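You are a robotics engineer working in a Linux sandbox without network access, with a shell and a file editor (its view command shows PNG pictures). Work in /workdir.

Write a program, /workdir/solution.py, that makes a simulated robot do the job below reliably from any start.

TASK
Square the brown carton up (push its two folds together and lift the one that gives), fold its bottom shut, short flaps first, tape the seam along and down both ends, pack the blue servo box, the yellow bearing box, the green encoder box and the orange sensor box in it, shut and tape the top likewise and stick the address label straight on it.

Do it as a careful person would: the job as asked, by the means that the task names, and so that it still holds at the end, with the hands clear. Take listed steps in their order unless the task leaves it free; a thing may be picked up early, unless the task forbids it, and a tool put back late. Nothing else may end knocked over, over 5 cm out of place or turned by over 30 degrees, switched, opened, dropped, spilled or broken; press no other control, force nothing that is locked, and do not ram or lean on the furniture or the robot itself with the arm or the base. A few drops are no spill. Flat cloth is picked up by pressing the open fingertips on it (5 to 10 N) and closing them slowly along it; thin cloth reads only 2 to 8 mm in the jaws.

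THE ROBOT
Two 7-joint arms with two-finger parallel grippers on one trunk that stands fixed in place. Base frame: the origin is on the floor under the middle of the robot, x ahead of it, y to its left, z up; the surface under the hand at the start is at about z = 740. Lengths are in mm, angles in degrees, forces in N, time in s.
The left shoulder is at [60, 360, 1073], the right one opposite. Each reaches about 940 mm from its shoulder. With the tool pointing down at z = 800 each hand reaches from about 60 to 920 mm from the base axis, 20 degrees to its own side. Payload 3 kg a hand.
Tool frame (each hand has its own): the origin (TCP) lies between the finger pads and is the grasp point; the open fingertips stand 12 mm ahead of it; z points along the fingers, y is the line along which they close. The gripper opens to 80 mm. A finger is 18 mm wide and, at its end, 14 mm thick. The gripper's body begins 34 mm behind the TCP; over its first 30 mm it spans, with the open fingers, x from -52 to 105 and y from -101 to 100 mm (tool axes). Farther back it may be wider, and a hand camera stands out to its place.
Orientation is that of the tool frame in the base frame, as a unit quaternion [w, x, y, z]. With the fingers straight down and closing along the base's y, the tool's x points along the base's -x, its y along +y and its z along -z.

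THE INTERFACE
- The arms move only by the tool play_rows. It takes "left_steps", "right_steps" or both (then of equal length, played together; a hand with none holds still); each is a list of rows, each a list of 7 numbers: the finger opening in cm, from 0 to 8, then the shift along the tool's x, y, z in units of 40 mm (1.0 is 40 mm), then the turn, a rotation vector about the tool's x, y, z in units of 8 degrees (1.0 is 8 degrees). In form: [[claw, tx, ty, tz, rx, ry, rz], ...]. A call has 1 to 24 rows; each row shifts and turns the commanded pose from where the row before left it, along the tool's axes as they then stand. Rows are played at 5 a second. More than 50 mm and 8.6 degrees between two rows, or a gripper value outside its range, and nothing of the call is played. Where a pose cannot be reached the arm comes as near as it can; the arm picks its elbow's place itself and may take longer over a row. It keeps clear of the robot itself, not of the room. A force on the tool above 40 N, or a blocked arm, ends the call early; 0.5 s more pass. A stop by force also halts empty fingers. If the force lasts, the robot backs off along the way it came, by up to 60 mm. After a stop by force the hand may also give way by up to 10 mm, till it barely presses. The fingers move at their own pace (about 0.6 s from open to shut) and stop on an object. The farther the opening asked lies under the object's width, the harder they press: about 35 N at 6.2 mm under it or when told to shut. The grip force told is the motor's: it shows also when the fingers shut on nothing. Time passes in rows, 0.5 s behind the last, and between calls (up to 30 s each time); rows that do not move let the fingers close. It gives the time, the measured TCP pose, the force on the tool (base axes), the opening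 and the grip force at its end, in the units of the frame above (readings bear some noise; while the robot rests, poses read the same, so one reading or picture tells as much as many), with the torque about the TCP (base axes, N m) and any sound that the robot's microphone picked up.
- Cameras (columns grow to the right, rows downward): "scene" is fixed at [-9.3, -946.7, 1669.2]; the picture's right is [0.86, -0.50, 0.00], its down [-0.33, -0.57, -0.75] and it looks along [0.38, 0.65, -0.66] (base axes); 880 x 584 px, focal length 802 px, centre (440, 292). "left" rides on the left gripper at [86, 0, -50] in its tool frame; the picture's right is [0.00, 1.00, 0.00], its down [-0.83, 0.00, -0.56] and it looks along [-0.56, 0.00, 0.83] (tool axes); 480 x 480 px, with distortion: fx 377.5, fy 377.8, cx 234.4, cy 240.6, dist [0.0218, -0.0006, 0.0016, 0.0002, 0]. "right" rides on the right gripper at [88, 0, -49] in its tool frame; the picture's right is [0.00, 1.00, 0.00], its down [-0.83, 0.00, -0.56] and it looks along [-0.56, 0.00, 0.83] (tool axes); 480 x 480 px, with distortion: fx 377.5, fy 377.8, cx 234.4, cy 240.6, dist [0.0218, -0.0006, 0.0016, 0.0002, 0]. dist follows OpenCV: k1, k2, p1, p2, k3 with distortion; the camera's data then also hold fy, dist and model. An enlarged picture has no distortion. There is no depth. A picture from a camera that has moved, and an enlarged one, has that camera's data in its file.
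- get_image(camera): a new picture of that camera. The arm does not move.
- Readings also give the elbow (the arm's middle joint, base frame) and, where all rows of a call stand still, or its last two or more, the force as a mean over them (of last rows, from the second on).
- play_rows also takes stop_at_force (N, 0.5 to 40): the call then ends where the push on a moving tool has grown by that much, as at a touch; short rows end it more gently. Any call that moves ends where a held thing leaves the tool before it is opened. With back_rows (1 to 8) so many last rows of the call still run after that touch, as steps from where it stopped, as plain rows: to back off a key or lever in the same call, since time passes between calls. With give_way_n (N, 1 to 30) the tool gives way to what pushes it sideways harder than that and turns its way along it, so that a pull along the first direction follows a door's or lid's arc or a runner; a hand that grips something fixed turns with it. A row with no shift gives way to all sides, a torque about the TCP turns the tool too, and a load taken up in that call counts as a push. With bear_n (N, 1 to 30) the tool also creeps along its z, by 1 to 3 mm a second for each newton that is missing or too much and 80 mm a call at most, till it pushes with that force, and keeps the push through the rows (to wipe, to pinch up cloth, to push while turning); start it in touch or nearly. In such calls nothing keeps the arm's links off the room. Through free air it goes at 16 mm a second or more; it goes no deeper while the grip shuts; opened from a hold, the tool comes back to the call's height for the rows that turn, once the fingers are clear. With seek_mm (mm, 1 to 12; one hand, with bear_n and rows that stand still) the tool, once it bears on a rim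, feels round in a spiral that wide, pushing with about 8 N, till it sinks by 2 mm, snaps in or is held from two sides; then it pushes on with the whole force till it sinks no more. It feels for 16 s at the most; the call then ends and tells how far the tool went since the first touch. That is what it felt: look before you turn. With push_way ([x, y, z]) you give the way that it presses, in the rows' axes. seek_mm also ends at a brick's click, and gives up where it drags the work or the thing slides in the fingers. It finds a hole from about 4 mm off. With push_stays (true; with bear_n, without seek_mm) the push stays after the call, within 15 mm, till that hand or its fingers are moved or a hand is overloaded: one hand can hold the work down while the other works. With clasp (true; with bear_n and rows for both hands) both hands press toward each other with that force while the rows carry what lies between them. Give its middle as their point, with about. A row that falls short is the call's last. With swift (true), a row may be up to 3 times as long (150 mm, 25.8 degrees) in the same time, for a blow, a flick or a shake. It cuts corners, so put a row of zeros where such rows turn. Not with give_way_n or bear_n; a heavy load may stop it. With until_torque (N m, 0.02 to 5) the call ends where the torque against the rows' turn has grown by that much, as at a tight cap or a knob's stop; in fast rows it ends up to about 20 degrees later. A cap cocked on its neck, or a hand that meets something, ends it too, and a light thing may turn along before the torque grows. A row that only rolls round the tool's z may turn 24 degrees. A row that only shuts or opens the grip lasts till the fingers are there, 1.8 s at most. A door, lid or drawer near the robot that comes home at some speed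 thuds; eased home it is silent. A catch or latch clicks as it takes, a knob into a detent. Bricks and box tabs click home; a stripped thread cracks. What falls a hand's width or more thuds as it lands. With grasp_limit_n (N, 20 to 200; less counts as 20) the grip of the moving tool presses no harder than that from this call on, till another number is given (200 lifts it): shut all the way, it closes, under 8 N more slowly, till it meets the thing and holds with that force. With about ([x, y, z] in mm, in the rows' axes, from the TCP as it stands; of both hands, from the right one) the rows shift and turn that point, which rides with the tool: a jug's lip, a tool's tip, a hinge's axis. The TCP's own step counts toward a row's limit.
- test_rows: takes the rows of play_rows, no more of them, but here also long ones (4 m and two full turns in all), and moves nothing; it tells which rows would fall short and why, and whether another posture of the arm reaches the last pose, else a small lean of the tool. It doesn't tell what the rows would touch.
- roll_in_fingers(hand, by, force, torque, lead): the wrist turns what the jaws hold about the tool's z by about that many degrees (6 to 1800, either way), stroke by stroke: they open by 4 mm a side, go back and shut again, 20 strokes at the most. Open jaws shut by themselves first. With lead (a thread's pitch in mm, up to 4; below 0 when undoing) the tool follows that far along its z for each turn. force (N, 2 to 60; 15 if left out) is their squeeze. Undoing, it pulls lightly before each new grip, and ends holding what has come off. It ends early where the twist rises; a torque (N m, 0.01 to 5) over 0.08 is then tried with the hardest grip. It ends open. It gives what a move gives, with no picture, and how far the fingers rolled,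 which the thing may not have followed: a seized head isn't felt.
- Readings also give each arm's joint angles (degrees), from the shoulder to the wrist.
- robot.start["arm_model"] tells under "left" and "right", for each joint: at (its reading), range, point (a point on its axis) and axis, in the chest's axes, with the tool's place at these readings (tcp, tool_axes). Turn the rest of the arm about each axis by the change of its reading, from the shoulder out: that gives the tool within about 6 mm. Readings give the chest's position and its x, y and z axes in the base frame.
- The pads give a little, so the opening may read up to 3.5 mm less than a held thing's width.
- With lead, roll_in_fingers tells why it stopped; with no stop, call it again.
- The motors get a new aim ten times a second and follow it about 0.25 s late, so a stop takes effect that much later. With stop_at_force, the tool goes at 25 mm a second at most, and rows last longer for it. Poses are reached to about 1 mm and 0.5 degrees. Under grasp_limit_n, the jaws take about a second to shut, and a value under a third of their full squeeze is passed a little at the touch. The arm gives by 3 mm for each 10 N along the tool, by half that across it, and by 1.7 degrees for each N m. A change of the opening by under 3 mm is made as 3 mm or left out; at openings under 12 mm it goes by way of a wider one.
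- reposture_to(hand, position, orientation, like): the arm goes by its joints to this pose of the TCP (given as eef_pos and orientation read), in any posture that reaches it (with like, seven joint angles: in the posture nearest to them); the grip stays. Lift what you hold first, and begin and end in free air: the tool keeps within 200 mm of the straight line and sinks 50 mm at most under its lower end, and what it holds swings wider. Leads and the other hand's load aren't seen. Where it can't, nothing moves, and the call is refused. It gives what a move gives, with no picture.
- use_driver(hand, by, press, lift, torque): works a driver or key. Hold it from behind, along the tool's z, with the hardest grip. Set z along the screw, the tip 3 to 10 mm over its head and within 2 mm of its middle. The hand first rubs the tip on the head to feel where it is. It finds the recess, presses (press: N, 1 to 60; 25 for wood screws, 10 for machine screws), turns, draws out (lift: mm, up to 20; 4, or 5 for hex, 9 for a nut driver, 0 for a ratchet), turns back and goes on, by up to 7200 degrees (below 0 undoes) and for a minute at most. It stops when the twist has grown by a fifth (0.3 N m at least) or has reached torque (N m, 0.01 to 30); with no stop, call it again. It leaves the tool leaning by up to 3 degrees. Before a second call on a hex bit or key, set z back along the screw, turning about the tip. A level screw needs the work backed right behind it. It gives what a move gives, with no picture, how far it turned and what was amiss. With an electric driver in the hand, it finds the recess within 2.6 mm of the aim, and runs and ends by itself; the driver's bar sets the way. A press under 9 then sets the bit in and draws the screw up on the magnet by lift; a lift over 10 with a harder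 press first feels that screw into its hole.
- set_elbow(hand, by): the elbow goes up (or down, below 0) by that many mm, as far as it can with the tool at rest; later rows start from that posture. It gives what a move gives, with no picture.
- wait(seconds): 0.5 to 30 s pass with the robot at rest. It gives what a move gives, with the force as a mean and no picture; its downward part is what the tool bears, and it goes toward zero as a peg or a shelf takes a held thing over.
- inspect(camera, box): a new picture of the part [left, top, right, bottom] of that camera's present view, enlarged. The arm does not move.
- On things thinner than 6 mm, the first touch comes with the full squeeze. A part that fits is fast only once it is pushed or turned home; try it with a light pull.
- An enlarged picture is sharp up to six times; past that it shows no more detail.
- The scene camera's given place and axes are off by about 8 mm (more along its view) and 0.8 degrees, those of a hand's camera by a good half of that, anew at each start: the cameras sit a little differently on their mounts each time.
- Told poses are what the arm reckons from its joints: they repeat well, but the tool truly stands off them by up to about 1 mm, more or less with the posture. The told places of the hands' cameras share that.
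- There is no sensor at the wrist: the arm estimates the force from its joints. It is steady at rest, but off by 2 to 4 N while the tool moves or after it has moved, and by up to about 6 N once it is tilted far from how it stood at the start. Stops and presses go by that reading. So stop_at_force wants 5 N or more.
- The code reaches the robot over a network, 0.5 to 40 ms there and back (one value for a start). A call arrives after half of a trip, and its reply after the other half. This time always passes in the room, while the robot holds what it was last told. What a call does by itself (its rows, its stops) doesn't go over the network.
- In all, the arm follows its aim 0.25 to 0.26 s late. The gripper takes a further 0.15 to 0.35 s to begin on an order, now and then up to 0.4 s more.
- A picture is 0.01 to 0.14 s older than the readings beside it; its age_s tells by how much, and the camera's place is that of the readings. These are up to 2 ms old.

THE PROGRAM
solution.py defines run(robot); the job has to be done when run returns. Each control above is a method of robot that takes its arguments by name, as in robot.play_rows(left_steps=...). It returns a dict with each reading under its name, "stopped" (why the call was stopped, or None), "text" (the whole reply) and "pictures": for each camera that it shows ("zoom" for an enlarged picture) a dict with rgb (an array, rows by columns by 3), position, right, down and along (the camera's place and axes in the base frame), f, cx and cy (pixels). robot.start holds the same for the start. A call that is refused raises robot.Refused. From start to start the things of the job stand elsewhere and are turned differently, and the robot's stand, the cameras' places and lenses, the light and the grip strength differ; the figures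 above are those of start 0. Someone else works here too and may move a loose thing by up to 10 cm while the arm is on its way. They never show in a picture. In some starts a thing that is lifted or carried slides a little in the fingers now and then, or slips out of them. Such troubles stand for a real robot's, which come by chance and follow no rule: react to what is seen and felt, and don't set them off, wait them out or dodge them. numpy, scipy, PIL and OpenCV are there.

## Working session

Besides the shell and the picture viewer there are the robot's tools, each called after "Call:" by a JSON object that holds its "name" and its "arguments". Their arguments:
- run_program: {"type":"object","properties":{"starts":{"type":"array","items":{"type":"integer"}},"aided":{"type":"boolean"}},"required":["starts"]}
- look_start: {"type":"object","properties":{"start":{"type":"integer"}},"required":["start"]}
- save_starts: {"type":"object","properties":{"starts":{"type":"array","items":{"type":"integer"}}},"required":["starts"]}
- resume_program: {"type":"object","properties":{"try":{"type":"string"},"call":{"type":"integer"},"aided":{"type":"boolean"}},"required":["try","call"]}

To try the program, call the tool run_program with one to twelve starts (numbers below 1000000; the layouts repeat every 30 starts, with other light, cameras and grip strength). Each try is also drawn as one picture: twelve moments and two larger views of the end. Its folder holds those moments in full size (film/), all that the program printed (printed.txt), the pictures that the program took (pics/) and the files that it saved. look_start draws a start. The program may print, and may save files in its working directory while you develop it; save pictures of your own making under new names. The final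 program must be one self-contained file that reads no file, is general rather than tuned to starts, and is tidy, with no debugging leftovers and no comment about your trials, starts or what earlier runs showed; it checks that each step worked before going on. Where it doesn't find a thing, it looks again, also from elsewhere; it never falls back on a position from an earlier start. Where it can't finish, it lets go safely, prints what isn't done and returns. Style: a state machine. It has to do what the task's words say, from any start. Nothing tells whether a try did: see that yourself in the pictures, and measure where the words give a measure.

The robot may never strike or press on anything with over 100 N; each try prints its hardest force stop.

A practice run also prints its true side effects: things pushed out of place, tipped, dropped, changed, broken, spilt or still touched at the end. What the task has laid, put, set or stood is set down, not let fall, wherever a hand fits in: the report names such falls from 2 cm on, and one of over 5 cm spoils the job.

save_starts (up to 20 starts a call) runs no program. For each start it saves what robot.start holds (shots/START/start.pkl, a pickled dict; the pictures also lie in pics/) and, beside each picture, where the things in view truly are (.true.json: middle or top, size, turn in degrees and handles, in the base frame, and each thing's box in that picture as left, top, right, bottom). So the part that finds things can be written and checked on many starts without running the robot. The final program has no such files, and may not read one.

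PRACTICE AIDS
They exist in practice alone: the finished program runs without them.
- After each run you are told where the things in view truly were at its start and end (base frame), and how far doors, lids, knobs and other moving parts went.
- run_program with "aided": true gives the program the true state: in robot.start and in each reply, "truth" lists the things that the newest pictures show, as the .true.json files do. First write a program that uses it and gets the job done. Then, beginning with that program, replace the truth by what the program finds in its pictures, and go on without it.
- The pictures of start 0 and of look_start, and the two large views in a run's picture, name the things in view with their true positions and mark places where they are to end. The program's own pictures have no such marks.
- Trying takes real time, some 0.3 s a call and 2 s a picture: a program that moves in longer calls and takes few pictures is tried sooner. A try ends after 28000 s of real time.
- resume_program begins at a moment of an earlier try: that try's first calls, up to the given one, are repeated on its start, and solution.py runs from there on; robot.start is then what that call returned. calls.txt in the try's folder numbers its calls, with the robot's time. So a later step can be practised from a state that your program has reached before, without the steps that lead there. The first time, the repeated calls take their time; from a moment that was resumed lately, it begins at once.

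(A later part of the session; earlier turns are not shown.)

```bash
cd /workdir; sed -n 420,630p src/job.py
```

```text
            arms.go("right", *[rolling(*point) for point in path], step=step, turn=4, rest=1)

        clear = rolling(-140, 110, 10, 130)
        arms.go("right", clear)
        arms.settle("right", clear, [-35, 30, 36, 95, 57, 100, 55])
        hold, r = lid + toward * 92 + Z * 12, tilted(toward, -8)
        arms.settle("left", (hold + Z * 150 + left * 60, r), [55, 25, -15, 105, 10, 55, 80])
        arms.go("left", (hold + Z * 110, r, 56), (hold + Z * 65, r))
        arms.go("left", (hold - Z * 6, r), step=10, rest=2)
        arms.go("right", rolling(-140, 70, 10), rolling(-138, 20, 10))
        roll((-132, -50, 10), step=15)
        roll((-114, -50, 10))
        roll((-110, -5, 10))
        roll((-113, 3, 12), (-113, 8, 18), (-110, 9, 23), (-95, 9, 23))
        arms.shift("left", Z * 30, step=10)
        hold, r = lid + left * 63, tilted(left, -32)
        arms.go("left", (hold + Z * 60 + left * 40, r, 40), placed(hold + Z * 15, r, TIP_CAMERA_EDGE))
        arms.go("left", placed(hold - Z * 8, r, TIP_CAMERA_EDGE), step=6, rest=2)
        roll((-70, 9, 25), (-25, 8, 32), step=8)
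        arms.settle("right", arms.aim["right"], [-5, 0, -3, 138, 57, 105, 0])
        roll((0, 8, 35), (60, 7, 45), (106, 5, 56), step=8)
        roll((114, 5, 64), (120, 3, 72), (124, 0, 78), (124, -5, 82))
        roll((121, -12, 82), (119, -52, 80))
        roll((135, -50, 75))
        arms.shift("left", Z * 25, step=15)
        arms.go("left", (hold + Z * 150 + left * 60, tilted(left, 5)))
        roll((140, -45, 50), (150, -40, 35), (160, 0, 25), (160, 40, 20), (160, 80, 10))
        self.carton = replace(carton, flaps=(90, 90, 90, 90))
        return "return_gun"

    def check_tape(self):
        """The tape has to lie all along the seam and well down both ends."""
        carton, seam, tails = self.carton, [], []
        for hand, end in SIGN.items():
            view = self.look(hand, carton.point(215 * end, 110 * end, 290), carton.point(90 * end, 0, 40))
            seam.append(taped_places(view, carton, [(ahead, LID) for ahead in range(-100, 101, 10)]))
            tails.append(taped_places(view, carton, [(end * (END + 3), LID - below) for below in range(12, 41, 4)]))
        if not (np.any(seam, axis=0).all() and np.all(tails)):
            print("check_tape: the tape falls short")
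            return "take_gun"
        self.taped.append(carton.stance)
        return "survey"

    # ------------------------------------------------------------ packing

    def see_boxes(self, spot):
        """Looks at a spot from three sides. Notes the boxes that lie in the carton, and gives the others."""
        self.arms.settle("left", PARK["left"])
        outlines = [Outlines(self.look("right", spot + offset, spot, 0))
                    for offset in (vec(-100, -35, 310), vec(0, -150, 310), vec(80, -65, 330))]
        seen = {name: find_box(outlines, name) for name in BOX_SIZES if name not in self.packed}
        self.packed.update({name: box for name, box in seen.items() if box and self.carton.holds(box)})
        return {name: box for name, box in seen.items() if box and name not in self.packed}

    def count_boxes(self):
        if self.box:
            self.see_boxes(self.carton.centre)
        return "pick_box" if len(self.packed) < len(BOX_SIZES) else "survey"

    @staticmethod
    def at_box(box, side, lift=0):
        return at_height(box.centre, box.top - BOX_DEPTH + lift), tilted(way(side), BOX_TILT)

    def grips(self, boxes):
        """The ways to take one of the boxes, the best first: the box, the camera's side and the width in the jaws."""
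        feeder = Solid(at_height(self.label.centre + self.label.axes[:, 0] * 34, TABLE), self.label.axes, vec(145, 120, 152), [])
        carton = Solid(self.carton.centre, rot(Z, self.carton.heading), vec(228, 296, 256), [])
        ranked = []
        for order, box in enumerate(boxes.values()):
            obstacles = [feeder, carton] + [other for other in boxes.values() if other is not box]
            for across, turn in itertools.product(np.argsort(abs(box.axes[2]))[:2], (90, -90)):
                side, width = wrap(heading_of(box.axes[:, across]) + turn + 90) - 90, box.size[across]
                p, r = self.at_box(box, side)
                hand = p + hand_outline(width + 22) @ r.T
                room = min(obstacle.distance(hand).min() for obstacle in obstacles)
                failed = sum(np.linalg.norm(centre - box.centre) < 10 and abs(side - old) < 30 for centre, old in self.blocked)
                if -200 < side < 20:
                    ranked.append(((failed, -min(room, 3), order, abs(side)), (box, side, width)))
        return [grip for _, grip in sorted(ranked, key=lambda each: each[0])]

    def pick_box(self):
        arms = self.arms
        spots = (vec(390, 135, 770), vec(370, 270, 770), vec(520, 0, 770), vec(330, -60, 770), vec(430, -420, 770))
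        boxes = next(filter(None, map(self.see_boxes, spots)), None)
        if not boxes:
            raise Trouble("no further box is to be seen")
        box, side, width = self.grips(boxes)[0]
        self.blocked.append((box.centre, side))
        arms.settle("right", self.at_box(box, side, 200))
        arms.go("right", self.at_box(box, side, 60), rest=1)
        seen = self.look_closely(box)
        box, side = seen, side + wrap(seen.heading - box.heading)
        arms.go("right", (*self.at_box(box, side, 35), width + 22))
        arms.go("right", self.at_box(box, side), step=4, stop_at_force=7)
        if arms.pose("right")[0][2] > box.top + 2:
            raise Trouble("something is in the way of the fingers")
        if abs(arms.grip("right", 0, limit=25) - width) > 5:
            raise Trouble("the fingers missed the box")
        self.blocked.pop()
        self.holding, self.box = "box", (box, side, width)
        arms.go("right", self.at_box(box, side, 60), step=15)
        arms.go("right", self.at_box(box, side, 210), step=30)
        return "stow_box"

    def set_box_down(self, pose):
        """Lowers the box till it is felt to stand, about at this pose of the hand, and lets go."""
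        arms, (p, r) = self.arms, pose
        if abs(arms.opening("right") - self.box[2]) > 5:
            raise Trouble("the box has slipped")
        if not arms.go("right", (p + Z * 14, r), step=10, stop_at_force=10):
            arms.go("right", (p - Z * 14, r), step=3, stop_at_force=7)
        if arms.pose("right")[0][2] > p[2] + 16:
            raise Trouble("something is in the way of the box")
        arms.grip("right", self.box[2] + 12)
        self.holding = None
        arms.go("right", (at_height(p, 990), r), step=15)

    def stow_box(self):
        """The hand is nearly as wide as the carton is long, so the boxes go into two stacks across its middle."""
        carton, (box, side, _) = self.carton, self.box

        def floor(column):
            spot = carton.point(0, 39 * column, 0)
            under = [each.top for each in self.packed.values() if each.distance(at_height(spot, each.centre[2])) < 22]
            return max(under, default=TABLE + 7.5)

        column = min((-1, 1), key=floor)
        start, spot = self.arms.aim["right"][0], carton.point(0, 39 * column, 0)
        swing = carton.heading - 180 - 90 * column - side
        self.arms.go("right", *[(at_height(start + (spot - start) * done, 990), tilted(way(side + swing * done), BOX_TILT))
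                                for done in np.linspace(0, 1, 7)], step=30)
        clear_of_flap = [25, -15, -5, 153, 52, 42, 69] if column > 0 else [-8, -9, 35, 143, -27, 65, -47]
        self.arms.settle("right", self.arms.aim["right"], clear_of_flap)
        height = 2 * (box.top - box.centre[2])
        self.set_box_down((at_height(spot, floor(column) + height - BOX_DEPTH), self.arms.aim["right"][1]))
        return "survey"

    def return_box(self):
        box, side, _ = self.box
        self.arms.settle("right", self.at_box(box, side, 230))
        self.set_box_down(self.at_box(box, side))
        return "survey"

    # ------------------------------------------------------------ the label

    @staticmethod
    def at_label(tip, ahead, pitch, opening=0):
        """The pose whose lower fingertip is at tip, the fingers pointing ahead and pitched down."""
        r = frame(ahead * cosd(pitch) - Z * sind(pitch), np.cross(ahead, Z))
        return (*placed(tip + (ahead * sind(pitch) + Z * cosd(pitch)) * opening / 2, r, TIP), opening)

    def take_label(self):
        """Pinches the end of the label that stands out over its feeder, and peels it off."""
        arms, spot = self.arms, self.label.centre
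        arms.settle("left", PARK["left"])
        eyes = (vec(-40, -110, 300), vec(-100, -20, 265))
        label = find_label([self.look("right", spot + eye, spot, 0) for eye in eyes], spot, 130)
        if label is None:
            raise Trouble("the label is not to be seen")
        ahead = way(label.heading)
        p, r, _ = self.at_label(label.centre - ahead * 22.5 + Z * 4.5, ahead, 42)
        back = -r[:, 2]
        arms.go("right", (vec(450, -50, 1080), down(90)), (p + back * 60 + Z * 100, r, 40), (p + back * 40, r))
        arms.go("right", (p, r), step=10, rest=1)
        arms.grip("right", 0)
        self.holding = "label"
        arms.go("right", (p + back * 10 + Z * 15, r), (p + back * 25 + Z * 40, r), (p + back * 40 + Z * 60, r), step=5)
        arms.go("right", (at_height(p + back * 40, 1000), r))
        return "stick_label"

    def stick_label(self):
        """Lays the label lengthwise on a long flap, its free end first, and presses it on."""
        arms, carton = self.arms, self.carton
        ahead = way(carton.heading)

        def laying(behind, up, opening=0):
            return self.at_label(carton.point(35 - behind, LABEL_SIDE, LID + up), ahead, 70, opening)

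        arms.go("right", laying(20, 130))
        arms.go("right", laying(20, 75), step=20)
        arms.go("right", laying(19, 55), laying(30, 49), laying(40, 40), laying(48, 27), laying(53, 12), step=5, rest=1)
        arms.go("right", laying(53, 12, 20), step=5, rest=3)
        self.holding = None
        arms.go("right", laying(60, 12, 20), laying(70, 14, 20), laying(70, 60, 20), step=5)
        middle, r = carton.point(0, LABEL_SIDE, LID + 12), down(carton.heading + 90)
        for opening in (0, 26, 50):
            arms.go("right", (middle + Z * 12, r, opening), step=20, rest=3)
            arms.go("right", (middle - Z * 8, r), step=2, stop_at_force=8)
            arms.go("right", (middle + Z * 12, r), step=12)
        arms.shift("right", Z * 120)
        return "check_label"

    def check_label(self):
        carton = self.carton
        spot = carton.point(0, LABEL_SIDE, LID)
        eyes = (vec(-80, -40, 300), vec(10, -130, 300))
        label = find_label([self.look("right", spot + eye, spot, 0) for eye in eyes], spot, 70)
        if label is None:
            return "take_label"
        askew = abs(wrap(label.heading - carton.heading, 180))
        print("The carton is packed, taped and labelled." if askew < 6 else f"Not done: the label is {askew:.0f} degrees askew.")
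        return "done"


def run(robot):
    Job(robot).run()
```

```bash
cd /workdir; cat src/sight.py
```

```text
# ---------------------------------------------------------------- cameras

COLOURS = {"red": (1, 10, 0.5), "orange": (20, 5, 0.68), "yellow": (42, 7, 0.68),    # hue, its spread, least saturation
           "green": (125, 25, 0.35), "blue": (219, 14, 0.5)}


class View:
    """A hand camera's picture, with the camera's place and colours put right."""

    def __init__(self, picture, mount=np.zeros(6), gains=np.ones(3)):
        self.picture, self.gains = picture, gains
        self.rgb = np.asarray(picture["rgb"], np.uint8)
        self.focal = vec(picture["f"], picture.get("fy", picture["f"]))
        self.middle = vec(picture["cx"], picture["cy"])
        self.dist = vec(*picture.get("dist", [0] * 5))
        self.place(mount)

    def place(self, mount):
        told = np.column_stack([self.picture[axis] for axis in ("right", "down", "along")])
        self.axes = told @ Rotation.from_rotvec(np.radians(mount[3:])).as_matrix()
        self.eye = vec(*self.picture["position"]) + told @ mount[:3]

    def project(self, points):
        q = (points - self.eye) @ self.axes
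        xy = np.clip(q[..., :2] / np.maximum(q[..., 2:], 1), -2, 2)
        k1, k2, p1, p2, _ = self.dist
        r2 = (xy * xy).sum(-1, keepdims=True)
        skew = 2 * (xy @ vec(p2, p1))[..., None]
        return (xy * (1 + r2 * (k1 + r2 * k2) + skew) + r2 * vec(p2, p1)) * self.focal + self.middle

    def bearings(self, pixels):
        """Unit rays through pixels, in the camera's axes."""
        matrix = np.array([[self.focal[0], 0, self.middle[0]], [0, self.focal[1], self.middle[1]], [0, 0, 1]])
        xy = cv2.undistortPoints(np.array(pixels, float).reshape(-1, 1, 2), matrix, self.dist).reshape(-1, 2)
        rays = np.column_stack([xy, np.ones(len(xy))])
        return rays / np.linalg.norm(rays, axis=1, keepdims=True)

    def on_level(self, pixels, z):
        rays = self.bearings(pixels) @ self.axes.T
        return self.eye + rays * (z - self.eye[2]) / np.minimum(rays[:, 2:], -1e-3)

    def clear(self, pixels):
        """Which pixels lie in the picture and off the open fingers."""
        u, v = pixels[..., 0], pixels[..., 1]
        return (u > 4) & (u < 475) & (v > 4) & (v < 475) & ((v < 335) | (abs(u - 237) < 105))

    def mask(self, colour):
        smooth = cv2.GaussianBlur((self.rgb * self.gains).astype(np.float32), (0, 0), 1)
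        hue, saturation, value = cv2.split(cv2.cvtColor(smooth, cv2.COLOR_RGB2HSV))
        if colour == "white":
            return (saturation < 0.22) & (value > 1.1 * np.median(value))
        middle, spread, least = COLOURS[colour]
        return (abs(wrap(hue - middle)) < spread) & (saturation > least) & (value > 40)

    def patches(self, colour):
        """The middle pixels of the largest patches of a colour."""
        mask = cv2.morphologyEx(self.mask(colour).astype(np.uint8), cv2.MORPH_CLOSE, np.ones((7, 7)))
        contours = sorted(cv2.findContours(mask, cv2.RETR_EXTERNAL, cv2.CHAIN_APPROX_SIMPLE)[0], key=cv2.contourArea)
        return [cv2.minAreaRect(c)[0] for c in contours[::-1][:6] if cv2.contourArea(c) > 120]


def colour_gains(views):
    """The gains that give the wood of the table its own colour in these views."""
    pixels = np.concatenate([view.rgb[::4, ::4].reshape(-1, 3) for view in views]) + 1.0
    tints = pixels / pixels[:, 1:2]
    wood = (tints[:, 0] > 1.02) & (abs(tints[:, 2] - 0.66) < 0.26) & (pixels[:, 1] > 50)
    return vec(1.24, 1, 0.66) / np.median(tints[wood], axis=0)


def mount_errors(views):
    """How each camera sits off its told place, from features that several views share.

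    views: pairs of a hand and a View. Gives a shift and a turn in the camera's axes for each hand.
    """
    sift = cv2.SIFT_create(contrastThreshold=0.02, enable_precise_upscale=True)
    features = []
    for _, view in views:
        keys, marks = sift.detectAndCompute(cv2.cvtColor(view.rgb, cv2.COLOR_RGB2GRAY), None)
        pixels = np.array([key.pt for key in keys])
        keep = view.clear(pixels)
        features.append((view.bearings(pixels[keep]), marks[keep]))
    pairs = []
    for i in range(len(views)):
        for j in range(i):
            found = cv2.BFMatcher().knnMatch(features[i][1], features[j][1], k=2)
            good = [a for a, b in found if a.distance < 0.75 * b.distance]
            pairs.append((i, j, features[i][0][[m.queryIdx for m in good]], features[j][0][[m.trainIdx for m in good]]))

    def misses(mounts):
        for hand, view in views:
            view.place(mounts.reshape(2, 6)[HANDS.index(hand)])
        out = []
        for i, j, rays_i, rays_j in pairs:
            a, b = views[i][1], views[j][1]
            base = unit(b.eye - a.eye)
            normal_a, normal_b = np.cross(base, rays_i @ a.axes.T), np.cross(base, rays_j @ b.axes.T)
            size = np.sqrt((normal_a ** 2).sum(1) + (normal_b ** 2).sum(1))
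            out.append((normal_a * (rays_j @ b.axes.T)).sum(1) / size * a.focal[0])
        return np.concatenate(out)

    spread = np.tile([3, 3, 3, 0.3, 0.3, 0.3], 2)
    mounts = np.zeros(12)
    for scale in (8, 3, 1, 0.6, 0.6):
        weight = 1 / (1 + (misses(mounts) / scale) ** 2)
        mounts = least_squares(lambda m: np.r_[misses(m) * weight / max(scale, 2), m / spread], mounts).x
    agreeing = int((abs(misses(mounts)) < 1).sum())
    return dict(zip(HANDS, mounts.reshape(2, 6))), agreeing


# ---------------------------------------------------------------- the things

SHORT_HINGE, LONG_HINGE, LID = 47.5, 51.0, 53.0    # heights over the middle of the walls
END, SIDE = 112.0, 82.0                            # from the middle to the short and the long walls
SURE, LIKELY = 0.5, 0.36                           # shares of a shape's edges that show in the pictures
BOX_SIZES = {"green": (62, 42, 34), "blue": (70, 45, 40), "orange": (48, 48, 36), "yellow": (52, 52, 28)}
GUN_HUB, ROLLER, GUN_NOSE = vec(124.5, 25.5, 24.5), vec(229.5, -34, 0), vec(240.5, -34, -26)
FEEDER_TOP = TABLE + 75.5


@dataclass
class Carton:
    """The carton as seen. stance is "lying" (flat too), "bottom up", "on end" or "upright".

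    Lying, heading runs from its left fold to its right one and shear is its walls' angle.
    Standing, heading runs along the seam and flaps are the angles of the upper flaps, 0 when
    straight and 90 when shut: the short ones ahead and behind, the long ones left and right.
    """
    stance: str
    x: float
    y: float
    heading: float
    shear: float = 90.0
    flaps: tuple = (0.0, 0.0, 0.0, 0.0)

    @property
    def centre(self):
        height = {"lying": 3 + 80 * sind(self.shear), "bottom up": 131, "on end": 114, "upright": 52.5}
        return vec(self.x, self.y, TABLE + height[self.stance])

    def point(self, ahead, left, up):
        return self.centre + way(self.heading) * ahead + way(self.heading + 90) * left + Z * up

    def near(self, station, distance, angle):
        x, y, heading = station
        return math.hypot(self.x - x, self.y - y) < distance and abs(wrap(self.heading - heading)) < angle

    def holds(self, thing):
        """Whether a thing lies between the walls."""
        return all(abs((thing.centre - self.centre) @ rot(Z, self.heading)) < (END - 10, SIDE - 10, SHORT_HINGE))

    def moved(self, x, y, turn):
        return replace(self, x=self.x + x, y=self.y + y, heading=self.heading + turn)

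    def with_flap(self, which, angle):
        return replace(self, flaps=(*self.flaps[:which], angle, *self.flaps[which + 1:]))

    def shape(self):
        """The outer faces of the walls and flaps, and their edges."""
        ahead, left = way(self.heading), way(self.heading + 90)
        length, width, tube, lower = {
            "lying": (ahead, ahead * cosd(self.shear) + Z * sind(self.shear), left, 0),
            "on end": (Z, left, ahead, 90),
            "bottom up": (ahead, left, Z, 0),
            "upright": (ahead, left, Z, 90)}[self.stance]
        panels, edges = [], []
        for i, upper in enumerate(self.flaps):
            along, half, toward, hinge = (width, 80, length, SHORT_HINGE) if i < 2 else (length, 110, width, LONG_HINGE)
            toward = toward * (1, -1)[i % 2]
            out = unit(toward - along * (toward @ along))
            middle = self.centre + toward * (190 - half) + out * 2
            span = along * (half + 3.5 * sind(self.shear))
            corner = middle + out * 1.5 - span - tube * hinge
            panels.append((corner, 2 * span, 2 * hinge * tube))
            if i >= 2:
                edges += [(p, p + 2 * hinge * tube) for p in (corner, corner + 2 * span)]
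            for end, angle in ((tube, upper), (-tube, lower)):
                flap = (end * cosd(angle) - out * sind(angle)) * 80.5
                root = middle + end * hinge + (out * cosd(angle) + end * sind(angle)) * 1.5
                a, b = root - along * (half - 1), root + along * (half - 1)
                panels.append((a, b - a, flap))
                edges += [(a, a + flap), (b, b + flap)]
                edges += [(a, b)] * int(abs(angle) > 25) + [(a + flap, b + flap)] * int(i < 2 or angle < 90)
        return panels, edges


@dataclass
class Solid:
    """A rigid thing: a block of this size, with further edges (marks) given in its own axes."""
    centre: np.ndarray
    axes: np.ndarray
    size: np.ndarray
    marks: list

    @property
    def heading(self):
        return heading_of(self.axes[:, 0])

    @property
    def top(self):
        return self.centre[2] + abs(self.axes[2]) @ self.size / 2

    def moved(self, x, y, turn):
        return replace(self, centre=self.centre + vec(x, y, 0), axes=rot(Z, turn) @ self.axes)

    def shape(self):
        sides = (self.axes * self.size).T
        corner = self.centre - sides.sum(0) / 2
        panels, edges = [], [self.centre + mark @ self.axes.T for mark in self.marks]
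        for a, b, c in (np.roll(sides, i, axis=0) for i in range(3)):
            panels += [(corner, a, b), (corner + c, a, b)]
            edges += [(p, p + c) for p in (corner, corner + a, corner + b, corner + a + b)]
        return panels, edges

    def distance(self, points):
        """How far points are from the block; below 0 inside it."""
        beyond = abs((points - self.centre) @ self.axes) - self.size / 2
        return np.linalg.norm(np.maximum(beyond, 0), axis=-1) + np.minimum(beyond.max(-1), 0)


def loop(points):
    points = np.array(points, float)
    return list(np.stack([points, np.roll(points, 1, axis=0)], axis=1))


def circle(x, y, z, radius):
    return loop([vec(x, y, z) + way(angle) * radius for angle in range(0, 360, 20)])


def rectangle(x, y, z):
    return loop([(x, y, z), (x, -y, z), (-x, -y, z), (-x, y, z)])


def box_model(name):
    size = vec(*BOX_SIZES[name])
    return Solid(np.zeros(3), np.eye(3), size, rectangle(*size * vec(0.405, 0.325, 0.5)))


def gun_model():
    """The handle, with the rings of the roll and the roller. x runs toward the roller, z is up as it lies."""
    rings = circle(*GUN_HUB, 37) + circle(*GUN_HUB, 54.5) + circle(*ROLLER[:2], 25, 12.5)
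    return Solid(np.zeros(3), np.eye(3), vec(128, 21, 26), rings + rectangle(60, 6.5, 14))


# ---------------------------------------------------------------- fitting outlines

class Outlines:
    """For each pixel of a view and each of 12 directions, how far off the nearest edge of that direction is."""

    def __init__(self, view):
        self.view = view
        light = cv2.GaussianBlur(np.log(view.rgb.astype(np.float32) + 30), (0, 0), 0.9)
        tint = light - light.mean(2, keepdims=True)
        layers = np.dstack([light.mean(2), 1.5 * cv2.GaussianBlur(tint, (0, 0), 0.8)])
        dx, dy = (cv2.Sobel(layers, cv2.CV_32F, *order) / 8 for order in ((1, 0), (0, 1)))
        across = np.arctan2(2 * (dx * dy).sum(2), (dx * dx - dy * dy).sum(2)) / 2
        strength = np.sqrt((dx * dx + dy * dy).sum(2))
        slopes = [np.clip(strength * f(across) * 20000, -2e4, 2e4).astype(np.int16) for f in (np.cos, np.sin)]
        edges = cv2.Canny(*slopes, 300, 560, L2gradient=True) > 0
        self.distance = np.array([cv2.distanceTransform(
            (~edges | (abs(wrap(np.degrees(across) + 90 - 15 * k, 180)) > 17)).astype(np.uint8), cv2.DIST_L2, 5)
            for k in range(12)])

    def gaps(self, points, tangents):
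        """How many pixels off the picture shows edges like those at these points, and which points are in sight."""
        pixels = self.view.project(points)
        run = self.view.project(points + tangents) - pixels
        k = np.rint(np.degrees(np.arctan2(run[..., 1], run[..., 0])) / 15).astype(int) % 12
        u, v = np.moveaxis(np.clip(pixels, 0, 478), -1, 0)
        i, j = v.astype(int), u.astype(int)
        upper, lower = (self.distance[k, row, j] * (j + 1 - u) + self.distance[k, row, j + 1] * (u - j) for row in (i, i + 1))
        return upper * (i + 1 - v) + lower * (v - i), self.view.clear(pixels)

    def support(self, points, tangents, blur):
        """From 0 to 1, how well the picture shows edges at these points. Points out of sight get 0.3."""
        gaps, in_sight = self.gaps(points, tangents)
        return np.where(in_sight, 1 / (1 + (gaps / blur) ** 2), 0.3)


def seen_edges(shape, eye, spacing):
    """Points on those edges of a shape that none of its panels hides from the eye, and their directions.

    shape: the panels, each as a corner and two sides, and the edges, each as its two ends.
    """
    panels, edges = (np.array(part) for part in shape)
    points, tangents = [], []
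    for a, b in edges:
        count = max(1, round(np.linalg.norm(b - a) / spacing))
        points.append(a + (b - a) * (np.arange(count)[:, None] + 0.5) / count)
        tangents.append(np.tile(unit(b - a), (count, 1)))
    points, tangents = np.concatenate(points), np.concatenate(tangents)
    into = np.linalg.inv(np.stack([panels[:, 1], panels[:, 2], np.cross(panels[:, 1], panels[:, 2])], axis=2))
    start = np.einsum("pij,npj->npi", into, points[:, None] - panels[:, 0])
    rays = (eye - points) / np.linalg.norm(eye - points, axis=1, keepdims=True)
    rays = np.einsum("pij,nj->npi", into, rays)
    reach = -start[..., 2] / (rays[..., 2] + 1e-15)
    hit = start[..., :2] + rays[..., :2] * reach[..., None]
    hidden = ((reach > 1) & (abs(hit - 0.5) < 0.5).all(2)).any(1)
    return points[~hidden], tangents[~hidden]


def evidence(outlines, shape):
    """How much speaks for a shape, in mm of edge, and the share of its edges in sight that show."""
    gaps = [each.gaps(*seen_edges(shape, each.view.eye, 4)) for each in outlines]
    support = np.concatenate([1 / (1 + (gap[in_sight] / 1.5) ** 2) for gap, in_sight in gaps])
    return 4 * (support - 0.3).sum(), support.sum() / max(len(support), 30)


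def best_moves(outlines, shape, middle, step, reach, swing, count=1):
    """Tries a shape at a grid of level shifts and of turns about its middle. Gives the best, as (x, y, turn)."""
    size = np.linalg.norm(np.array(shape[1]) - middle, axis=2).max()
    shifts = np.arange(-(reach // step), reach // step + 1) * step
    turns = np.linspace(-swing, swing, 2 * math.ceil(math.radians(swing) * size * 0.6 / step) + 1)
    grid = np.stack(np.meshgrid(shifts, shifts, [0], indexing="ij"), axis=-1)
    score = np.zeros((len(turns), len(shifts), len(shifts)))
    for each in outlines:
        points, tangents = seen_edges(shape, each.view.eye, min(4 + 2.5 * step, size / 5))
        blur = max(1.5, 0.7 * step * each.view.focal[0] / np.linalg.norm(middle - each.view.eye))
        for i, turn in enumerate(turns):
            r = rot(Z, turn)
            score[i] += each.support(middle + (points - middle) @ r.T + grid, tangents @ r.T, blur).sum(-1)
    peaks = np.argwhere(score == maximum_filter(score, 3))
    peaks = sorted(peaks, key=lambda at: -score[tuple(at)])[:count]
    return [(shifts[j], shifts[k], turns[i]) for i, j, k in peaks]


def fitted(outlines, thing, steps):
    """The thing, moved by ever finer steps till its edges lie best on those of the pictures."""
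    for step in steps:
        swing = math.degrees(4 * step / np.linalg.norm(np.array(thing.shape()[1]) - thing.centre, axis=2).max())
        thing = thing.moved(*best_moves(outlines, thing.shape(), thing.centre, step, 3 * step, swing)[0])
    return thing


def find_carton(views, guesses):
    """The carton that explains the pictures best. The first guess is tried where it stands; failing that,
    all are searched for."""
    outlines = [Outlines(view) for view in views]

    def worth(carton):
        return evidence(outlines, carton.shape())[0]

    def refined(carton):
        expected = carton.flaps
        for steps in ((3, 1.5), (1, 0.4)):
            carton = fitted(outlines, carton, steps)
            if carton.stance == "lying" and carton.shear > 3:
                carton = max((replace(carton, shear=max(2, carton.shear + d)) for d in range(-8, 9)), key=worth)
            elif carton.stance in ("bottom up", "upright"):
                for i in (2, 3, 0, 1):
                    angles = range(-70, 91, 2) if steps[0] > 1 else np.arange(-3, 4) + min(carton.flaps[i], 87)
                    carton = max((carton.with_flap(i, angle) for angle in angles if i < 2 or not 62 < angle < 90),
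                                 key=lambda c: worth(c) - min(abs(c.flaps[i] - expected[i]), 25))
        return carton

    found = [refined(guesses[0])]
    if evidence(outlines, found[0].shape())[1] < SURE:
        rough = [fitted(outlines, guess.moved(*move), (3, 1.5)) for guess in guesses
                 for move in best_moves(outlines, guess.shape(), guess.centre, 8, 128, 36, count=3)]
        found += map(refined, sorted(rough, key=worth)[-3:])
    best = max(found, key=worth)
    return best if evidence(outlines, best.shape())[1] > LIKELY else None


def snugged(outlines, solid):
    """The solid, shifted and turned in all directions till its edges lie best on those of the pictures."""
    def changed(by):
        return replace(solid, centre=solid.centre + by[:3], axes=Rotation.from_rotvec(by[3:] / 40).as_matrix() @ solid.axes)

    def misses(by):
        now = changed(by - 50)
        gaps = [each.gaps(now.centre + points @ now.axes.T, tangents @ now.axes.T)[0]
                for each, (points, tangents) in zip(outlines, edges)]
        return np.concatenate(gaps + [0.1 * (by - 50)])

    for scale in (3, 1.5, 0.8):
        edges = []
        for each in outlines:
            points, tangents = seen_edges(solid.shape(), each.view.eye, 4)
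            keep = each.view.clear(each.view.project(points))
            edges.append(((points[keep] - solid.centre) @ solid.axes, tangents[keep] @ solid.axes))
        fit = least_squares(misses, np.full(6, 50.0), loss="cauchy", f_scale=scale, diff_step=0.006, max_nfev=25)
        solid = changed(fit.x - 50)
    return solid


def best_solid(outlines, seeds, swing, free=False):
    """Searches round each seed. Gives the best fit if enough of it shows; free lets it rise and tip too."""
    found = [fitted(outlines, seed.moved(*move), (1.2, 0.4)) for seed in seeds
             for move in best_moves(outlines, seed.shape(), seed.centre, 3, 15, swing, count=2)]
    found = [snugged(outlines, solid) for solid in found] if free else found
    best = max(found, key=lambda solid: evidence(outlines, solid.shape())[0], default=None)
    return best if best and evidence(outlines, best.shape())[1] > SURE else None


def find_gun(view):
    """The gun as it lies on the table, from its red handle and hub."""
    seeds, level = [], TABLE + 29
    patches = view.patches("red")[:3]
    for hub, handle in itertools.permutations(patches, 2):
        hub, handle = view.on_level([hub], level + GUN_HUB[2])[0], view.on_level([handle], level + 14)[0]
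        if abs(np.linalg.norm(hub - handle) - np.linalg.norm(GUN_HUB)) < 35:
            axes = rot(Z, heading_of(hub - handle) - heading_of(GUN_HUB))
            seeds.append(replace(gun_model(), centre=hub - axes @ GUN_HUB, axes=axes))
    return best_solid([Outlines(view)], seeds, 8)


def find_label(views, spot, reach):
    """The address label, lying flat at the height of a spot and within reach of it."""
    middles = []
    for view in views:
        for pixel in view.patches("white"):
            middle = view.on_level([pixel], spot[2])[0]
            if np.linalg.norm(middle - spot) < reach and all(np.linalg.norm(middle - m) > 8 for m in middles):
                middles.append(middle)
    seeds = [Solid(middle, np.eye(3), vec(75, 50, 0.1), []) for middle in middles]
    label = best_solid([Outlines(view) for view in views], seeds, 90)
    return label and replace(label, axes=rot(Z, wrap(label.heading, 180)))


def find_box(outlines, name):
    """A box that two of the views show, on whichever face it lies."""
    rays = [(each.view.eye, each.view.axes @ bearing) for each in outlines
            for middle in each.view.patches(name)[:2] for bearing in each.view.bearings([middle])]
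    tops = []
    for (a, u), (b, v) in itertools.combinations(rays, 2):
        (s, t), *_ = np.linalg.lstsq(np.column_stack([u, -v]), b - a, rcond=None)
        top = (a + u * s + b + v * t) / 2
        if np.linalg.norm(a + u * s - top) < 8 and abs(top[2] - TABLE - 60) < 55:
            tops.append(top)
    if not tops:
        return None
    top = min(tops, key=lambda p: sum(min(np.linalg.norm(p - q), 30) for q in tops))
    seeds = []
    for axes in (np.eye(3), rot(X, 90), rot(Y, 90)):
        box = replace(box_model(name), axes=axes)
        seeds += [replace(box, centre=at_height(top, max(top[2] + more - box.top, TABLE + box.top))) for more in (0, 8)]
    return best_solid(outlines, seeds, 90, free=True)


def taped_places(view, carton, places):
    """Which places of the seam, each given as (ahead, up), are redder in the view than the card beside them."""
    points = np.array([[carton.point(ahead, left, up) for left in (-44, -38, -12, -4, 4, 12, 38, 44)] for ahead, up in places])
    light = np.log(cv2.GaussianBlur(view.rgb.astype(np.float32), (0, 0), 1.2) + 8)
    redness = cv2.remap(light[..., 0] - light[..., 1], view.project(points).astype(np.float32), None, cv2.INTER_LINEAR)
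    return redness[:, 2:6].mean(1) - redness[:, [0, 1, 6, 7]].mean(1) > 0.07
```

```bash
cd /workdir; cat src/devhead.py src/devtail.py src/exp.py; cat rs.py; cat lg.sh; cat dryrun.py; cat k9.py
```

```text
# ======== DEV overlay (logging, dumps) ========
import builtins, pickle, time, traceback
np.set_printoptions(precision=1,suppress=True,linewidth=200)
def log(*a):
    with open('log.txt','a') as f: builtins.print(*a,file=f)
DEV=dict(n=0,tag='',truth={},calls=0,verbose=True)
def note_truth(r):
    if r.get('truth'):
        DEV['truth']={t['name'].replace('brown carton ',''):t for t in r['truth']}
def flapstate():
    t=DEV['truth']
    return ' '.join(''.join(w[0] for w in n.split())+'=%g'%t[n]['now'] for n in sorted(t) if 'now' in t[n] and abs(t[n]['now'])>.5)
_play,_settle,_grip=Arms.play,Arms.settle,Arms.grip
def _line(s,hs,what):
    note_truth(s.reply)
    for k in s.reply:
        if 'joints allow' not in k and not k.startswith(('left_','right_','chest','hardest')) and k not in('clock','stopped','text','pictures','truth','stops so far'): log('  ??',k,str(s.reply[k])[:200])
    if s.reply['stopped']: log('  stopped:',s.reply['stopped'][:200])
    fr=traceback.extract_stack()[:-2]
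    who=[f for f in fr if f.name not in('go','both','shift','play','<lambda>')][-1]
    for h in hs:
        p,R=s.pose(h)
        log('%.1f'%s.reply['clock'],'%s:%d'%(who.name,who.lineno),what+h[0],np.round(s.aim[h][0]).astype(int),'e',p-s.aim[h][0],'F',s.force(h),'op',s.opening(h),*(['gf',s.reply[h+'_gripper_force']] if what=='G' else []),'q',np.round(s.reply[h+'_joint angles']).astype(int).tolist())
def play(s,paths,*a,**k):
    try: return _play(s,paths,*a,**k)
    finally: _line(s,paths,'')
def settle(s,h,*a,**k):
    try: return _settle(s,h,*a,**k)
    finally: _line(s,[h],'S')
def grip(s,h,*a,**k):
    try: return _grip(s,h,*a,**k)
    finally: _line(s,[h],'G')
def picture(s,hand):
    r=s.robot.get_image(camera=hand); pic=r['pictures'][hand]; note_truth(r)
    DEV['n']+=1
    meta={k:v for k,v in pic.items() if k!='rgb'}
    with open('v%03d.pkl'%DEV['n'],'wb') as f:
        pickle.dump(dict(meta=meta,png=cv2.imencode('.png',pic['rgb'])[1].tobytes(),hand=hand,tag=DEV['tag'],truth=r.get('truth'),pose=s.pose(hand),opening=s.opening(hand),other=s.pose([h for h in HANDS if h!=hand][0])),f)
    return pic
Arms.play,Arms.settle,Arms.grip,Arms.picture=play,settle,grip,picture

class Counting:
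    def __init__(s,robot): s.robot=robot; s.start=robot.start; s.Refused=robot.Refused
    def __getattr__(s,name):
        f=getattr(s.robot,name)
        def call(**k):
            try: r=f(**k)
            except s.robot.Refused as e: log('  REFUSED',name,str(e)[:200]); raise
            DEV['calls']+=1
            if 'left_eef_pos' in r: DEV['moved']=DEV['calls']
            return r
        return call
_view=Job.view
def view(s,hand):
    v=_view(s,hand); v.T=dict(DEV['truth']); v.n=DEV['n']; return v
Job.view=view
def freeze(v):
    if isinstance(v,(Carton,Solid)): return ('@'+type(v).__name__,dict(v.__dict__))
    if isinstance(v,dict): return {k:freeze(x) for k,x in v.items()}
    if isinstance(v,(list,tuple)): return type(v)(freeze(x) for x in v)
    return v
def thaw(v):
    if isinstance(v,tuple) and len(v)==2 and isinstance(v[0],str) and v[0][0]=='@': return globals()[v[0][1:]](**v[1])
    if isinstance(v,dict): return {k:thaw(x) for k,x in v.items()}
    if isinstance(v,(list,tuple)): return type(v)(thaw(x) for x in v)
    return v
class StopHere(Exception): pass
_step=Job.step
def step(s,state):
    DEV['tag']='calib' if state=='calibrate' else state; DEV['k']=DEV.get('k',0)+1; DEV['job']=s
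    log('== #%d'%DEV['k'],state,'t=%.0f'%s.arms.reply['clock'],'call',DEV.get('moved',0),'cpu %.0f'%time.process_time())
    with open('state%03d.pkl'%DEV['k'],'wb') as f: pickle.dump(dict(job={k:freeze(v) for k,v in s.__dict__.items() if k!='arms'},state=state,aim=s.arms.aim,jaws=s.arms.jaws,call=DEV.get('moved',0),n=DEV['n'],k=DEV['k'],model=s.arms.model,chest=s.arms.chest),f)
    stop=globals().get('STOP_AT')
    if stop and eval(stop,dict(globals(),s=s,state=state,k=DEV['k'])): raise StopHere
    if state=='recover':
        DEV['recovers']=DEV.get('recovers',0)+1
        if DEV['recovers']>globals().get('MAX_RECOVER',99): s.view('left'); s.view('right'); raise StopHere
    return _step(s,state)
Job.step=step
def print(*a): builtins.print(*a); log('  PRINT',*a)
def run(robot):
    robot=Counting(robot); state='calibrate'
    if 'RESUME' in globals():
        import base64
        d=pickle.loads(base64.b64decode(RESUME)); robot.start=dict(robot.start,arm_model=d['model']); robot.start['chest position']=d['chest']
    job=Job(robot)
    if 'RESUME' in globals():
        job.__dict__.update({k:thaw(v) for k,v in d['job'].items()})
        job.arms.aim,job.arms.jaws=d['aim'],d['jaws']; DEV.update(calls=d['call'],moved=d['call'],n=d['n'],k=d['k']-1); state=globals().get('FORCE_STATE',d['state'])
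    try: globals().get('experiment',Job.run)(job,state)
    except StopHere: pass
def merged(views):
    T={}
    for v in views: T.update(v.T)
    return T
def true_carton(T,guess):
    P=lambda n: vec(*T[n]['pivot'])
    parts={n:t for n,t in T.items() if 'pivot' in t}
    k=T.get('brown carton')
    for end,stance in (('bottom','bottom up'),('top','upright')):
        fl={n.split()[0]:t for n,t in parts.items() if end+' flap' in n}
        zc=Carton(stance,0,0,0).centre[2]
        if ({'front','back'}<=set(fl) or {'left','right'}<=set(fl)) and all(abs(t['pivot'][2]-zc-49)<9 for t in fl.values()):
            pv={n:at_height(t['pivot'],0) for n,t in fl.items()}
            if 'front' in fl and 'back' in fl: c=(pv['front']+pv['back'])/2; h=heading_of(pv['front']-pv['back'])+90
            if 'left' in fl and 'right' in fl: c=(pv['left']+pv['right'])/2; h=heading_of(pv['left']-pv['right'])
            h=wrap(h-45,180)+45; ang=[90.]*4
            for n,t in fl.items():
                d=pv[n]-c; ang[int(np.argmax([d@way(h),-d@way(h),d@way(h+90),-d@way(h+90)]))]=t['now']
            return Carton(stance,c[0],c[1],h,90,tuple(ang))
    if 'right wall' in parts and abs(T['right wall']['axis'][2])<.2:
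        w=-vec(*T['right wall']['axis']); u=np.cross(w,Z); sh=T['right wall']['now']
        if abs(P('right wall')[2]-743)<6 and abs(wrap(heading_of(u)+90))<50:
            if sh<10 and 'back wall' in T: u=unit(at_height(P('back wall')-P('right wall'),0))
            c=P('right wall')+unit(u)*(80*cosd(sh)-110); return Carton('lying',c[0],c[1],heading_of(u),sh)
    if k and abs(k['centre'][2]-854)<6:
        w=[n for n in parts if n.endswith('wall')]; a=vec(*T[w[0]]['axis']); h=wrap(heading_of(a),180); kc=vec(*k['centre']); n=way(h+90)
        c=kc+n*82*np.sign((vec(*T[w[0]]['centre'])-kc)@n); return Carton('on end',c[0],c[1],h)
    log('  no truth',{n:(t.get('pivot'),t.get('now')) for n,t in parts.items()},k)
def fmt(c): return c and '%s %.1f %.1f h%.1f s%.0f %s'%(c.stance,c.x,c.y,c.heading,c.shear,np.round(c.flaps).astype(int).tolist())
def fs(b): return b and '%s h%.1f tilt %.0f'%(b.centre,b.heading,math.degrees(math.acos(min(1,abs(b.axes[2]).max()))))
def ft(T,name):
    t=[v for n,v in T.items() if n.startswith(name)]
    return t and '%s h%s tilt %s'%(t[0]['centre'],t[0].get('yaw'),t[0].get('tilt'))
_find_carton=find_carton
def find_carton(views,guesses):
    T=merged(views); t0=time.process_time()
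    try: t=true_carton(T,guesses[0]) if T else None
    except Exception as e: t=None
    with open('c%03d.pkl'%views[-1].n,'wb') as f: pickle.dump(dict(views=[v.n for v in views],guesses=[g.__dict__ for g in guesses],truth=t and t.__dict__),f)
    seen=_find_carton(views,guesses)
    log('  CARTON v%d'%views[-1].n,'seen',fmt(seen),'%.2f'%evidence([Outlines(v) for v in views],seen.shape())[1] if seen else '','| true',fmt(t),'| %.0fs'%(time.process_time()-t0))
    return seen
_find_gun,_find_box,_find_label,_closely,_taped=find_gun,find_box,find_label,Job.look_closely,taped_places
def share(views,b): return '%.2f'%evidence([Outlines(v) for v in views],b.shape())[1] if b else ''
def find_gun(view):
    g=_find_gun(view); t=view.T.get('red tape gun')
    log('  GUN v%d'%view.n,fs(g),share([view],g),'| true',t and (vec(*t['centre'])-88*way(t['yaw'])-17.5*way(t['yaw']+90),t['yaw'],t['tilt'])); return g
def find_box(outlines,name):
    b=_find_box(outlines,name); vs=[o.view for o in outlines]
    log('  BOX v%d'%vs[-1].n,name,fs(b),share(vs,b),'| true',ft(merged(vs),name)); return b
def find_label(vs,*a):
    b=_find_label(vs,*a); log('  LABEL v%d'%vs[-1].n,fs(b),share(vs,b),'| true',ft(merged(vs),'address label')); return b
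def look_closely(s,thing,*a,**k):
    b=None
    try: b=_closely(s,thing,*a,**k); return b
    finally: log('  CLOSE v%d'%DEV['n'],fs(thing),'->',fs(b))
Job.look_closely=look_closely
def taped_places(view,carton,places):
    r=_taped(view,carton,places); log('  TAPE v%d'%view.n,''.join('#' if x else '.' for x in r)); return r
def experiment(job,state):
    arms=job.arms; _go=Arms.go
    def go(s,hand,*a,**k):
        try: return _go(s,hand,*a,**k)
        finally:
            job.view('left'); T=dict(DEV['truth']); job.view('right'); T.update(DEV['truth'])
            t=T.get('red tape gun'); p,r=arms.pose('right'); axes=r@GUN_GRIP[1].T; o=p-axes@GUN_GRIP[0]
            log('  INHAND',t and ((vec(*t['centre'])-o)@axes,[ (vec(*h)-o)@axes for h in t.get('handles',[])],t['tilt']),'carton',[(n,T[n]['centre'],T[n].get('yaw')) for n in ('inside','brown carton') if n in T])
    Arms.go=go
    job.step('tape')
# rs.py run k [STOP_AT] [FORCE_STATE]: build a dev solution that resumes at state #k of a run
import sys,glob,pickle,base64,os,subprocess
d=glob.glob('/workdir/runs/'+sys.argv[1]+'*')[0]; raw=open(d+'/state%03d.pkl'%int(sys.argv[2]),'rb').read(); st=pickle.loads(raw)
subprocess.run(['/workdir/mk.sh',os.environ.get('MK','dev')])
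with open('/workdir/solution.py','a') as f:
    f.write('\nRESUME=%r\n'%base64.b64encode(raw).decode())
    if len(sys.argv)>3 and sys.argv[3]: f.write('STOP_AT=%r\n'%sys.argv[3])
    if len(sys.argv)>4: f.write('FORCE_STATE=%r\n'%sys.argv[4])
print('try',os.path.basename(d),'call',st['call'],st['state'])
#!/bin/bash
# lg.sh [run prefix] : the main lines of a log
d=$(ls -d /workdir/runs/${1}* | tail -1); echo $d; grep -E '^==|^  [A-Za-z?]|^   roller' $d/log.txt | cut -c1-${2:-170}; tail -n 8 $d/printed.txt | cut -c1-250
import dry,sys,traceback,builtins
from dry import *
PAR['lim']=.005
np.set_printoptions(precision=0,suppress=True,linewidth=200)
exec(open('src/core.py').read()+open('src/sight.py').read()+open('src/job.py').read())
LEAF=[(733,-203,-94),(737,-201,-96),(721,-183,-98),(725,-206,-74),(743,-173,-73),(732,-191,-84),(735,-181,-80),(720,-189,-85),(756,-238,-101)]
def seg(a,b,n,r): return [np.r_[a+(b-a)*t,r] for t in np.linspace(0,1,n)]
def body(h,q,op):
    p,R,P,A=fk(h,q); T=lambda *v:p+R@vec(*v)
    arm=seg(P[1],P[3],5,62)+seg(P[3]-50*A[3],P[3]+50*A[3],2,60)+seg(P[3],P[5],7,55)+seg(P[5]-55*A[5],P[5]+55*A[5],3,52)+seg(T(0,0,-150),T(0,0,-245),3,48)
    hand=[x for z in(-54,-88) for x in seg(T(0,-80,z),T(0,80,z),7,21)]+seg(T(100,-8,-55),T(100,8,-55),2,19)+seg(T(-36,0,-72),T(-36,0,-82),2,17)
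    fing=[x for s in(-1,1) for x in seg(T(0,s*(op/2+7),3),T(0,s*(op/2+12),-30),3,9)]
    return np.array(arm),np.array(hand),np.array(fing)
def gun(h,q):
    if h!='right' or not(STATE[0]=='tape' and robot.op[h]<25): return np.zeros((0,4))
    p,R=fk(h,q)[:2]; T=lambda *g:p+R@GUN_GRIP[1].T@(vec(*g)-vec(5.5,0,0)-GUN_GRIP[0])
    return np.array(seg(T(-50,0,0),T(60,0,0),5,14)+[np.r_[T(130+37*cosd(a),26+37*sind(a),z),18] for a in range(0,360,45) for z in(-10,10)]+seg(T(235,-34,-13),T(235,-34,13),2,13))
def shoulder(h,q):
    G=gun(h,q)
    if not len(G): return 999
    p,R,P,A=fk(h,q); S=np.array(seg(P[1]-70*A[1],P[1]+70*A[1],7,60)+seg(P[1]-Z*250,P[1],6,62)+seg(P[1],P[3],5,62))
    return (np.linalg.norm(G[:,None,:3]-S[None,:,:3],axis=2)-G[:,None,3]-S[None,:,3]).min()
def boxd(S,c,R,half):
    d=np.abs((S[:,:3]-c)@R)-half; return (np.linalg.norm(np.maximum(d,0),axis=1)+np.minimum(d.max(1),0)-S[:,3]).min()
def leaf(S):
    out=[]
    for x,y,yaw in LEAF:
        u=way(yaw); w=np.cross(Z,u); e=Z*cosd(30)+w*sind(30); out.append(boxd(S,vec(x,y,740)-102*w+e*153,np.column_stack([u,e,np.cross(u,e)]),vec(210,153,1)))
    return min(out)
def cartond(S,c):
    if c.stance=='lying': return boxd(S,c.centre,rot(Z,c.heading),vec(110+80*abs(cosd(c.shear)),131,c.centre[2]-740))
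    if c.stance=='on end': return boxd(S,c.centre+way(c.heading)*39,rot(Z,c.heading),vec(92,84,114))
    up=51+81*max(cosd(f) for f in c.flaps); lo=c.centre[2]-740
    return boxd(S,c.centre+Z*(up-lo)/2,rot(Z,c.heading),vec(114,84,(up+lo)/2))
robot=Dry(int(sys.argv[2]) if len(sys.argv)>2 else 1); job=Job(robot); ONLY=sys.argv[1].split(',') if len(sys.argv)>1 and sys.argv[1] else None
STATE=['']
def report(hs,what,carton):
    tr=robot.trace[:]; robot.trace.clear()
    if ONLY and STATE[0] not in ONLY or not tr: return
    who=[f for f in traceback.extract_stack()[:-2] if f.name not in('go','both','shift','play','<lambda>','glide')][-1]
    for h in hs:
        o=[k for k in HANDS if k!=h][0]; m={}
        for t in tr[::2]+tr[-1:]:
            a,b,f=body(h,t[h],robot.op[h]); S=np.r_[a,b,f,gun(h,t[h])]; O=np.concatenate(body(o,t[o],robot.op[o])); AB=np.r_[a[5:],b]
            v=dict(butt=shoulder(h,t[h]),lim=np.minimum(t[h]-LO,HI-t[h]).min(),arms=(np.linalg.norm(S[:,None,:3]-O[None,:,:3],axis=2)-S[:,None,3]-O[None,:,3]).min(),leaf=leaf(S),gun=boxd(AB,vec(470,-515,769),np.eye(3),vec(150,75,29)),board=boxd(AB,vec(385,135,765),np.eye(3),vec(105,120,25)),feed=boxd(AB,vec(595,120,778),np.eye(3),vec(95,100,38)),table=(AB[:,2]-AB[:,3]).min()-740,carton=cartond(S,carton))
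            for k in v: m[k]=min(m.get(k,1e9),v[k])
        e=np.linalg.norm(fk(h,robot.q[h])[0]-job.arms.aim[h][0]); q=robot.q[h]
        lim=dict(butt=60,lim=10,arms=60,leaf=20,gun=15,board=15,feed=15,table=15,carton=25)
        bad=' '.join('%s=%d'%(k,m[k]) for k in m if m[k]<lim[k] and (k!='carton' or what=='S' or who.name in('aim_camera',)))+(' ERR %.0f'%e if e>2 else '')+(' DRIFT' if abs(q[2])>62 else '')
        if bad or ONLY: builtins.print('  %s:%d'%(who.name,who.lineno),what+h[0],job.arms.aim[h][0],'q',np.round(q).astype(int).tolist(),bad)
_p,_s=Arms.play,Arms.settle
def play(s,paths,*a,**k): r=_p(s,paths,*a,**k); report(paths,'',job.carton); return r
def settle(s,h,*a,**k): _s(s,h,*a,**k); report([h],'S',job.carton)
Arms.play,Arms.settle=play,settle
Job.view=lambda s,h:None
_step=Job.step
def step(s,st):
    if st!='survey': builtins.print('==',st,'t=%d'%robot.t)
    STATE[0]=st; SEEN.add(st); return _step(s,st)
Job.step=step
import os
ENV=lambda k,d:[float(x) for x in os.environ.get(k,d).split(',')]
mount_errors=lambda v:({h:np.zeros(6) for h in HANDS},999)
colour_gains=lambda v:1
Outlines=lambda v:None
CARTON=ENV('CARTON','400,-190,-110'); job.carton=job.last_seen=Carton('lying',*CARTON,2)
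find_carton=lambda v,g:g[0]
G=ENV('GUN','440,-535,5')
find_gun=lambda v:replace(gun_model(),centre=vec(G[0],G[1],769)-88*way(G[2])-17.5*way(G[2]+90),axes=rot(Z,G[2]))
SL=dict(blue=(-45,47),green=(-45,-37),orange=(49,-37),yellow=(49,48)); B=ENV('BOARD','385,135,-92')
BOXES={n:replace(box_model(n),centre=vec(B[0],B[1],749+BOX_SIZES[n][2]/2)+way(B[2])*SL[n][0]+way(B[2]+90)*SL[n][1],axes=rot(Z,B[2])) for n in SL}
find_box=lambda v,n:BOXES[n]
L=ENV('LABEL','555,110,0')
SEEN=set()
find_label=lambda v,z,r:Solid(vec(L[0],L[1],z[2]),rot(Z,L[2] if z[2]==FEEDER_TOP else job.carton.heading),vec(75,50,.1),[]) if z[2]==FEEDER_TOP or 'stick_label' in SEEN else None
best_solid=lambda o,seeds,*a,**k:seeds[0]
taped_places=lambda v,c,p:np.ones(len(p),bool)
_grip=Arms.grip
def grip(s,h,op,**k):
    robot.held={'take_gun':21,'pick_box':WIDTH[0]}.get(STATE[0],0)*(op==0)
    return _grip(s,h,op,**k)
Arms.grip=grip
WIDTH=[0]; _grips=Job.grips
def grips(s,b):
    g=_grips(s,b); WIDTH[0]=g[0][2]; builtins.print('   grip',[n for n in b if b[n] is g[0][0]],'side %.0f width %.0f'%g[0][1:]); return g
Job.grips=grips
_down=Job.set_box_down
def set_down(s,pose):
    _down(s,pose); n=[n for n in BOXES if tuple(BOX_SIZES[n])==tuple(s.box[0].size)][0]; BOXES[n]=replace(BOXES[n],centre=pose[0]-Z*(BOX_SIZES[n][2]/2-BOX_DEPTH))
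Job.set_box_down=set_down
if __name__=='__main__':
    if os.environ.get('FROM'):
        exec(os.environ['FROM'])
    else: job.run()
    print('t=%d'%robot.t)
import sys; A=sys.argv[1:]; sys.argv=sys.argv[:1]
import dryrun
from dryrun import *
def run(st,stance):
    M={}
    def report(hs,what,carton):
        tr=robot.trace[:]; robot.trace.clear()
        if STATE[0] not in('tape','fold_long_flaps','fold_short_flap','steer'): return
        for h in hs:
            o=[k for k in HANDS if k!=h][0]
            for t in tr[::2]+tr[-1:]:
                a,b,f=body(h,t[h],robot.op[h]); S=np.r_[a,b,f,gun(h,t[h])]; O=np.concatenate(body(o,t[o],robot.op[o])); AB=np.r_[a[5:],b]
                v=dict(butt=shoulder(h,t[h]),lim=np.minimum(t[h]-LO,HI-t[h]).min(),arms=(np.linalg.norm(S[:,None,:3]-O[None,:,:3],axis=2)-S[:,None,3]-O[None,:,3]).min(),leaf=leaf(S),table=(AB[:,2]-AB[:,3]).min()-740)
                for k in v: key=STATE[0][:6]+'.'+k; M[key]=min(M.get(key,1e9),v[k])
    dryrun.report=report; dryrun.builtins=type('B',(),dict(print=staticmethod(lambda *a:None)))
    job.carton=Carton(stance,*st,90,(88,88,0,0) if stance=='bottom up' else (88,88,-52,-52)); job.holding=None
    STATE[0]=''
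    for h in HANDS: job.arms.settle(h,PARK[h])
    for s in ('survey','fold_long_flaps','survey','take_gun','tape','return_gun'): job.step(s)
    print(st,stance[:3],' '.join('%s=%d'%(k,v) for k,v in M.items() if v<60 and not(k.endswith('lim') and v>15)))
for st in eval(A[0]):
    for stance in ('bottom up','upright'): run(st,stance)
```

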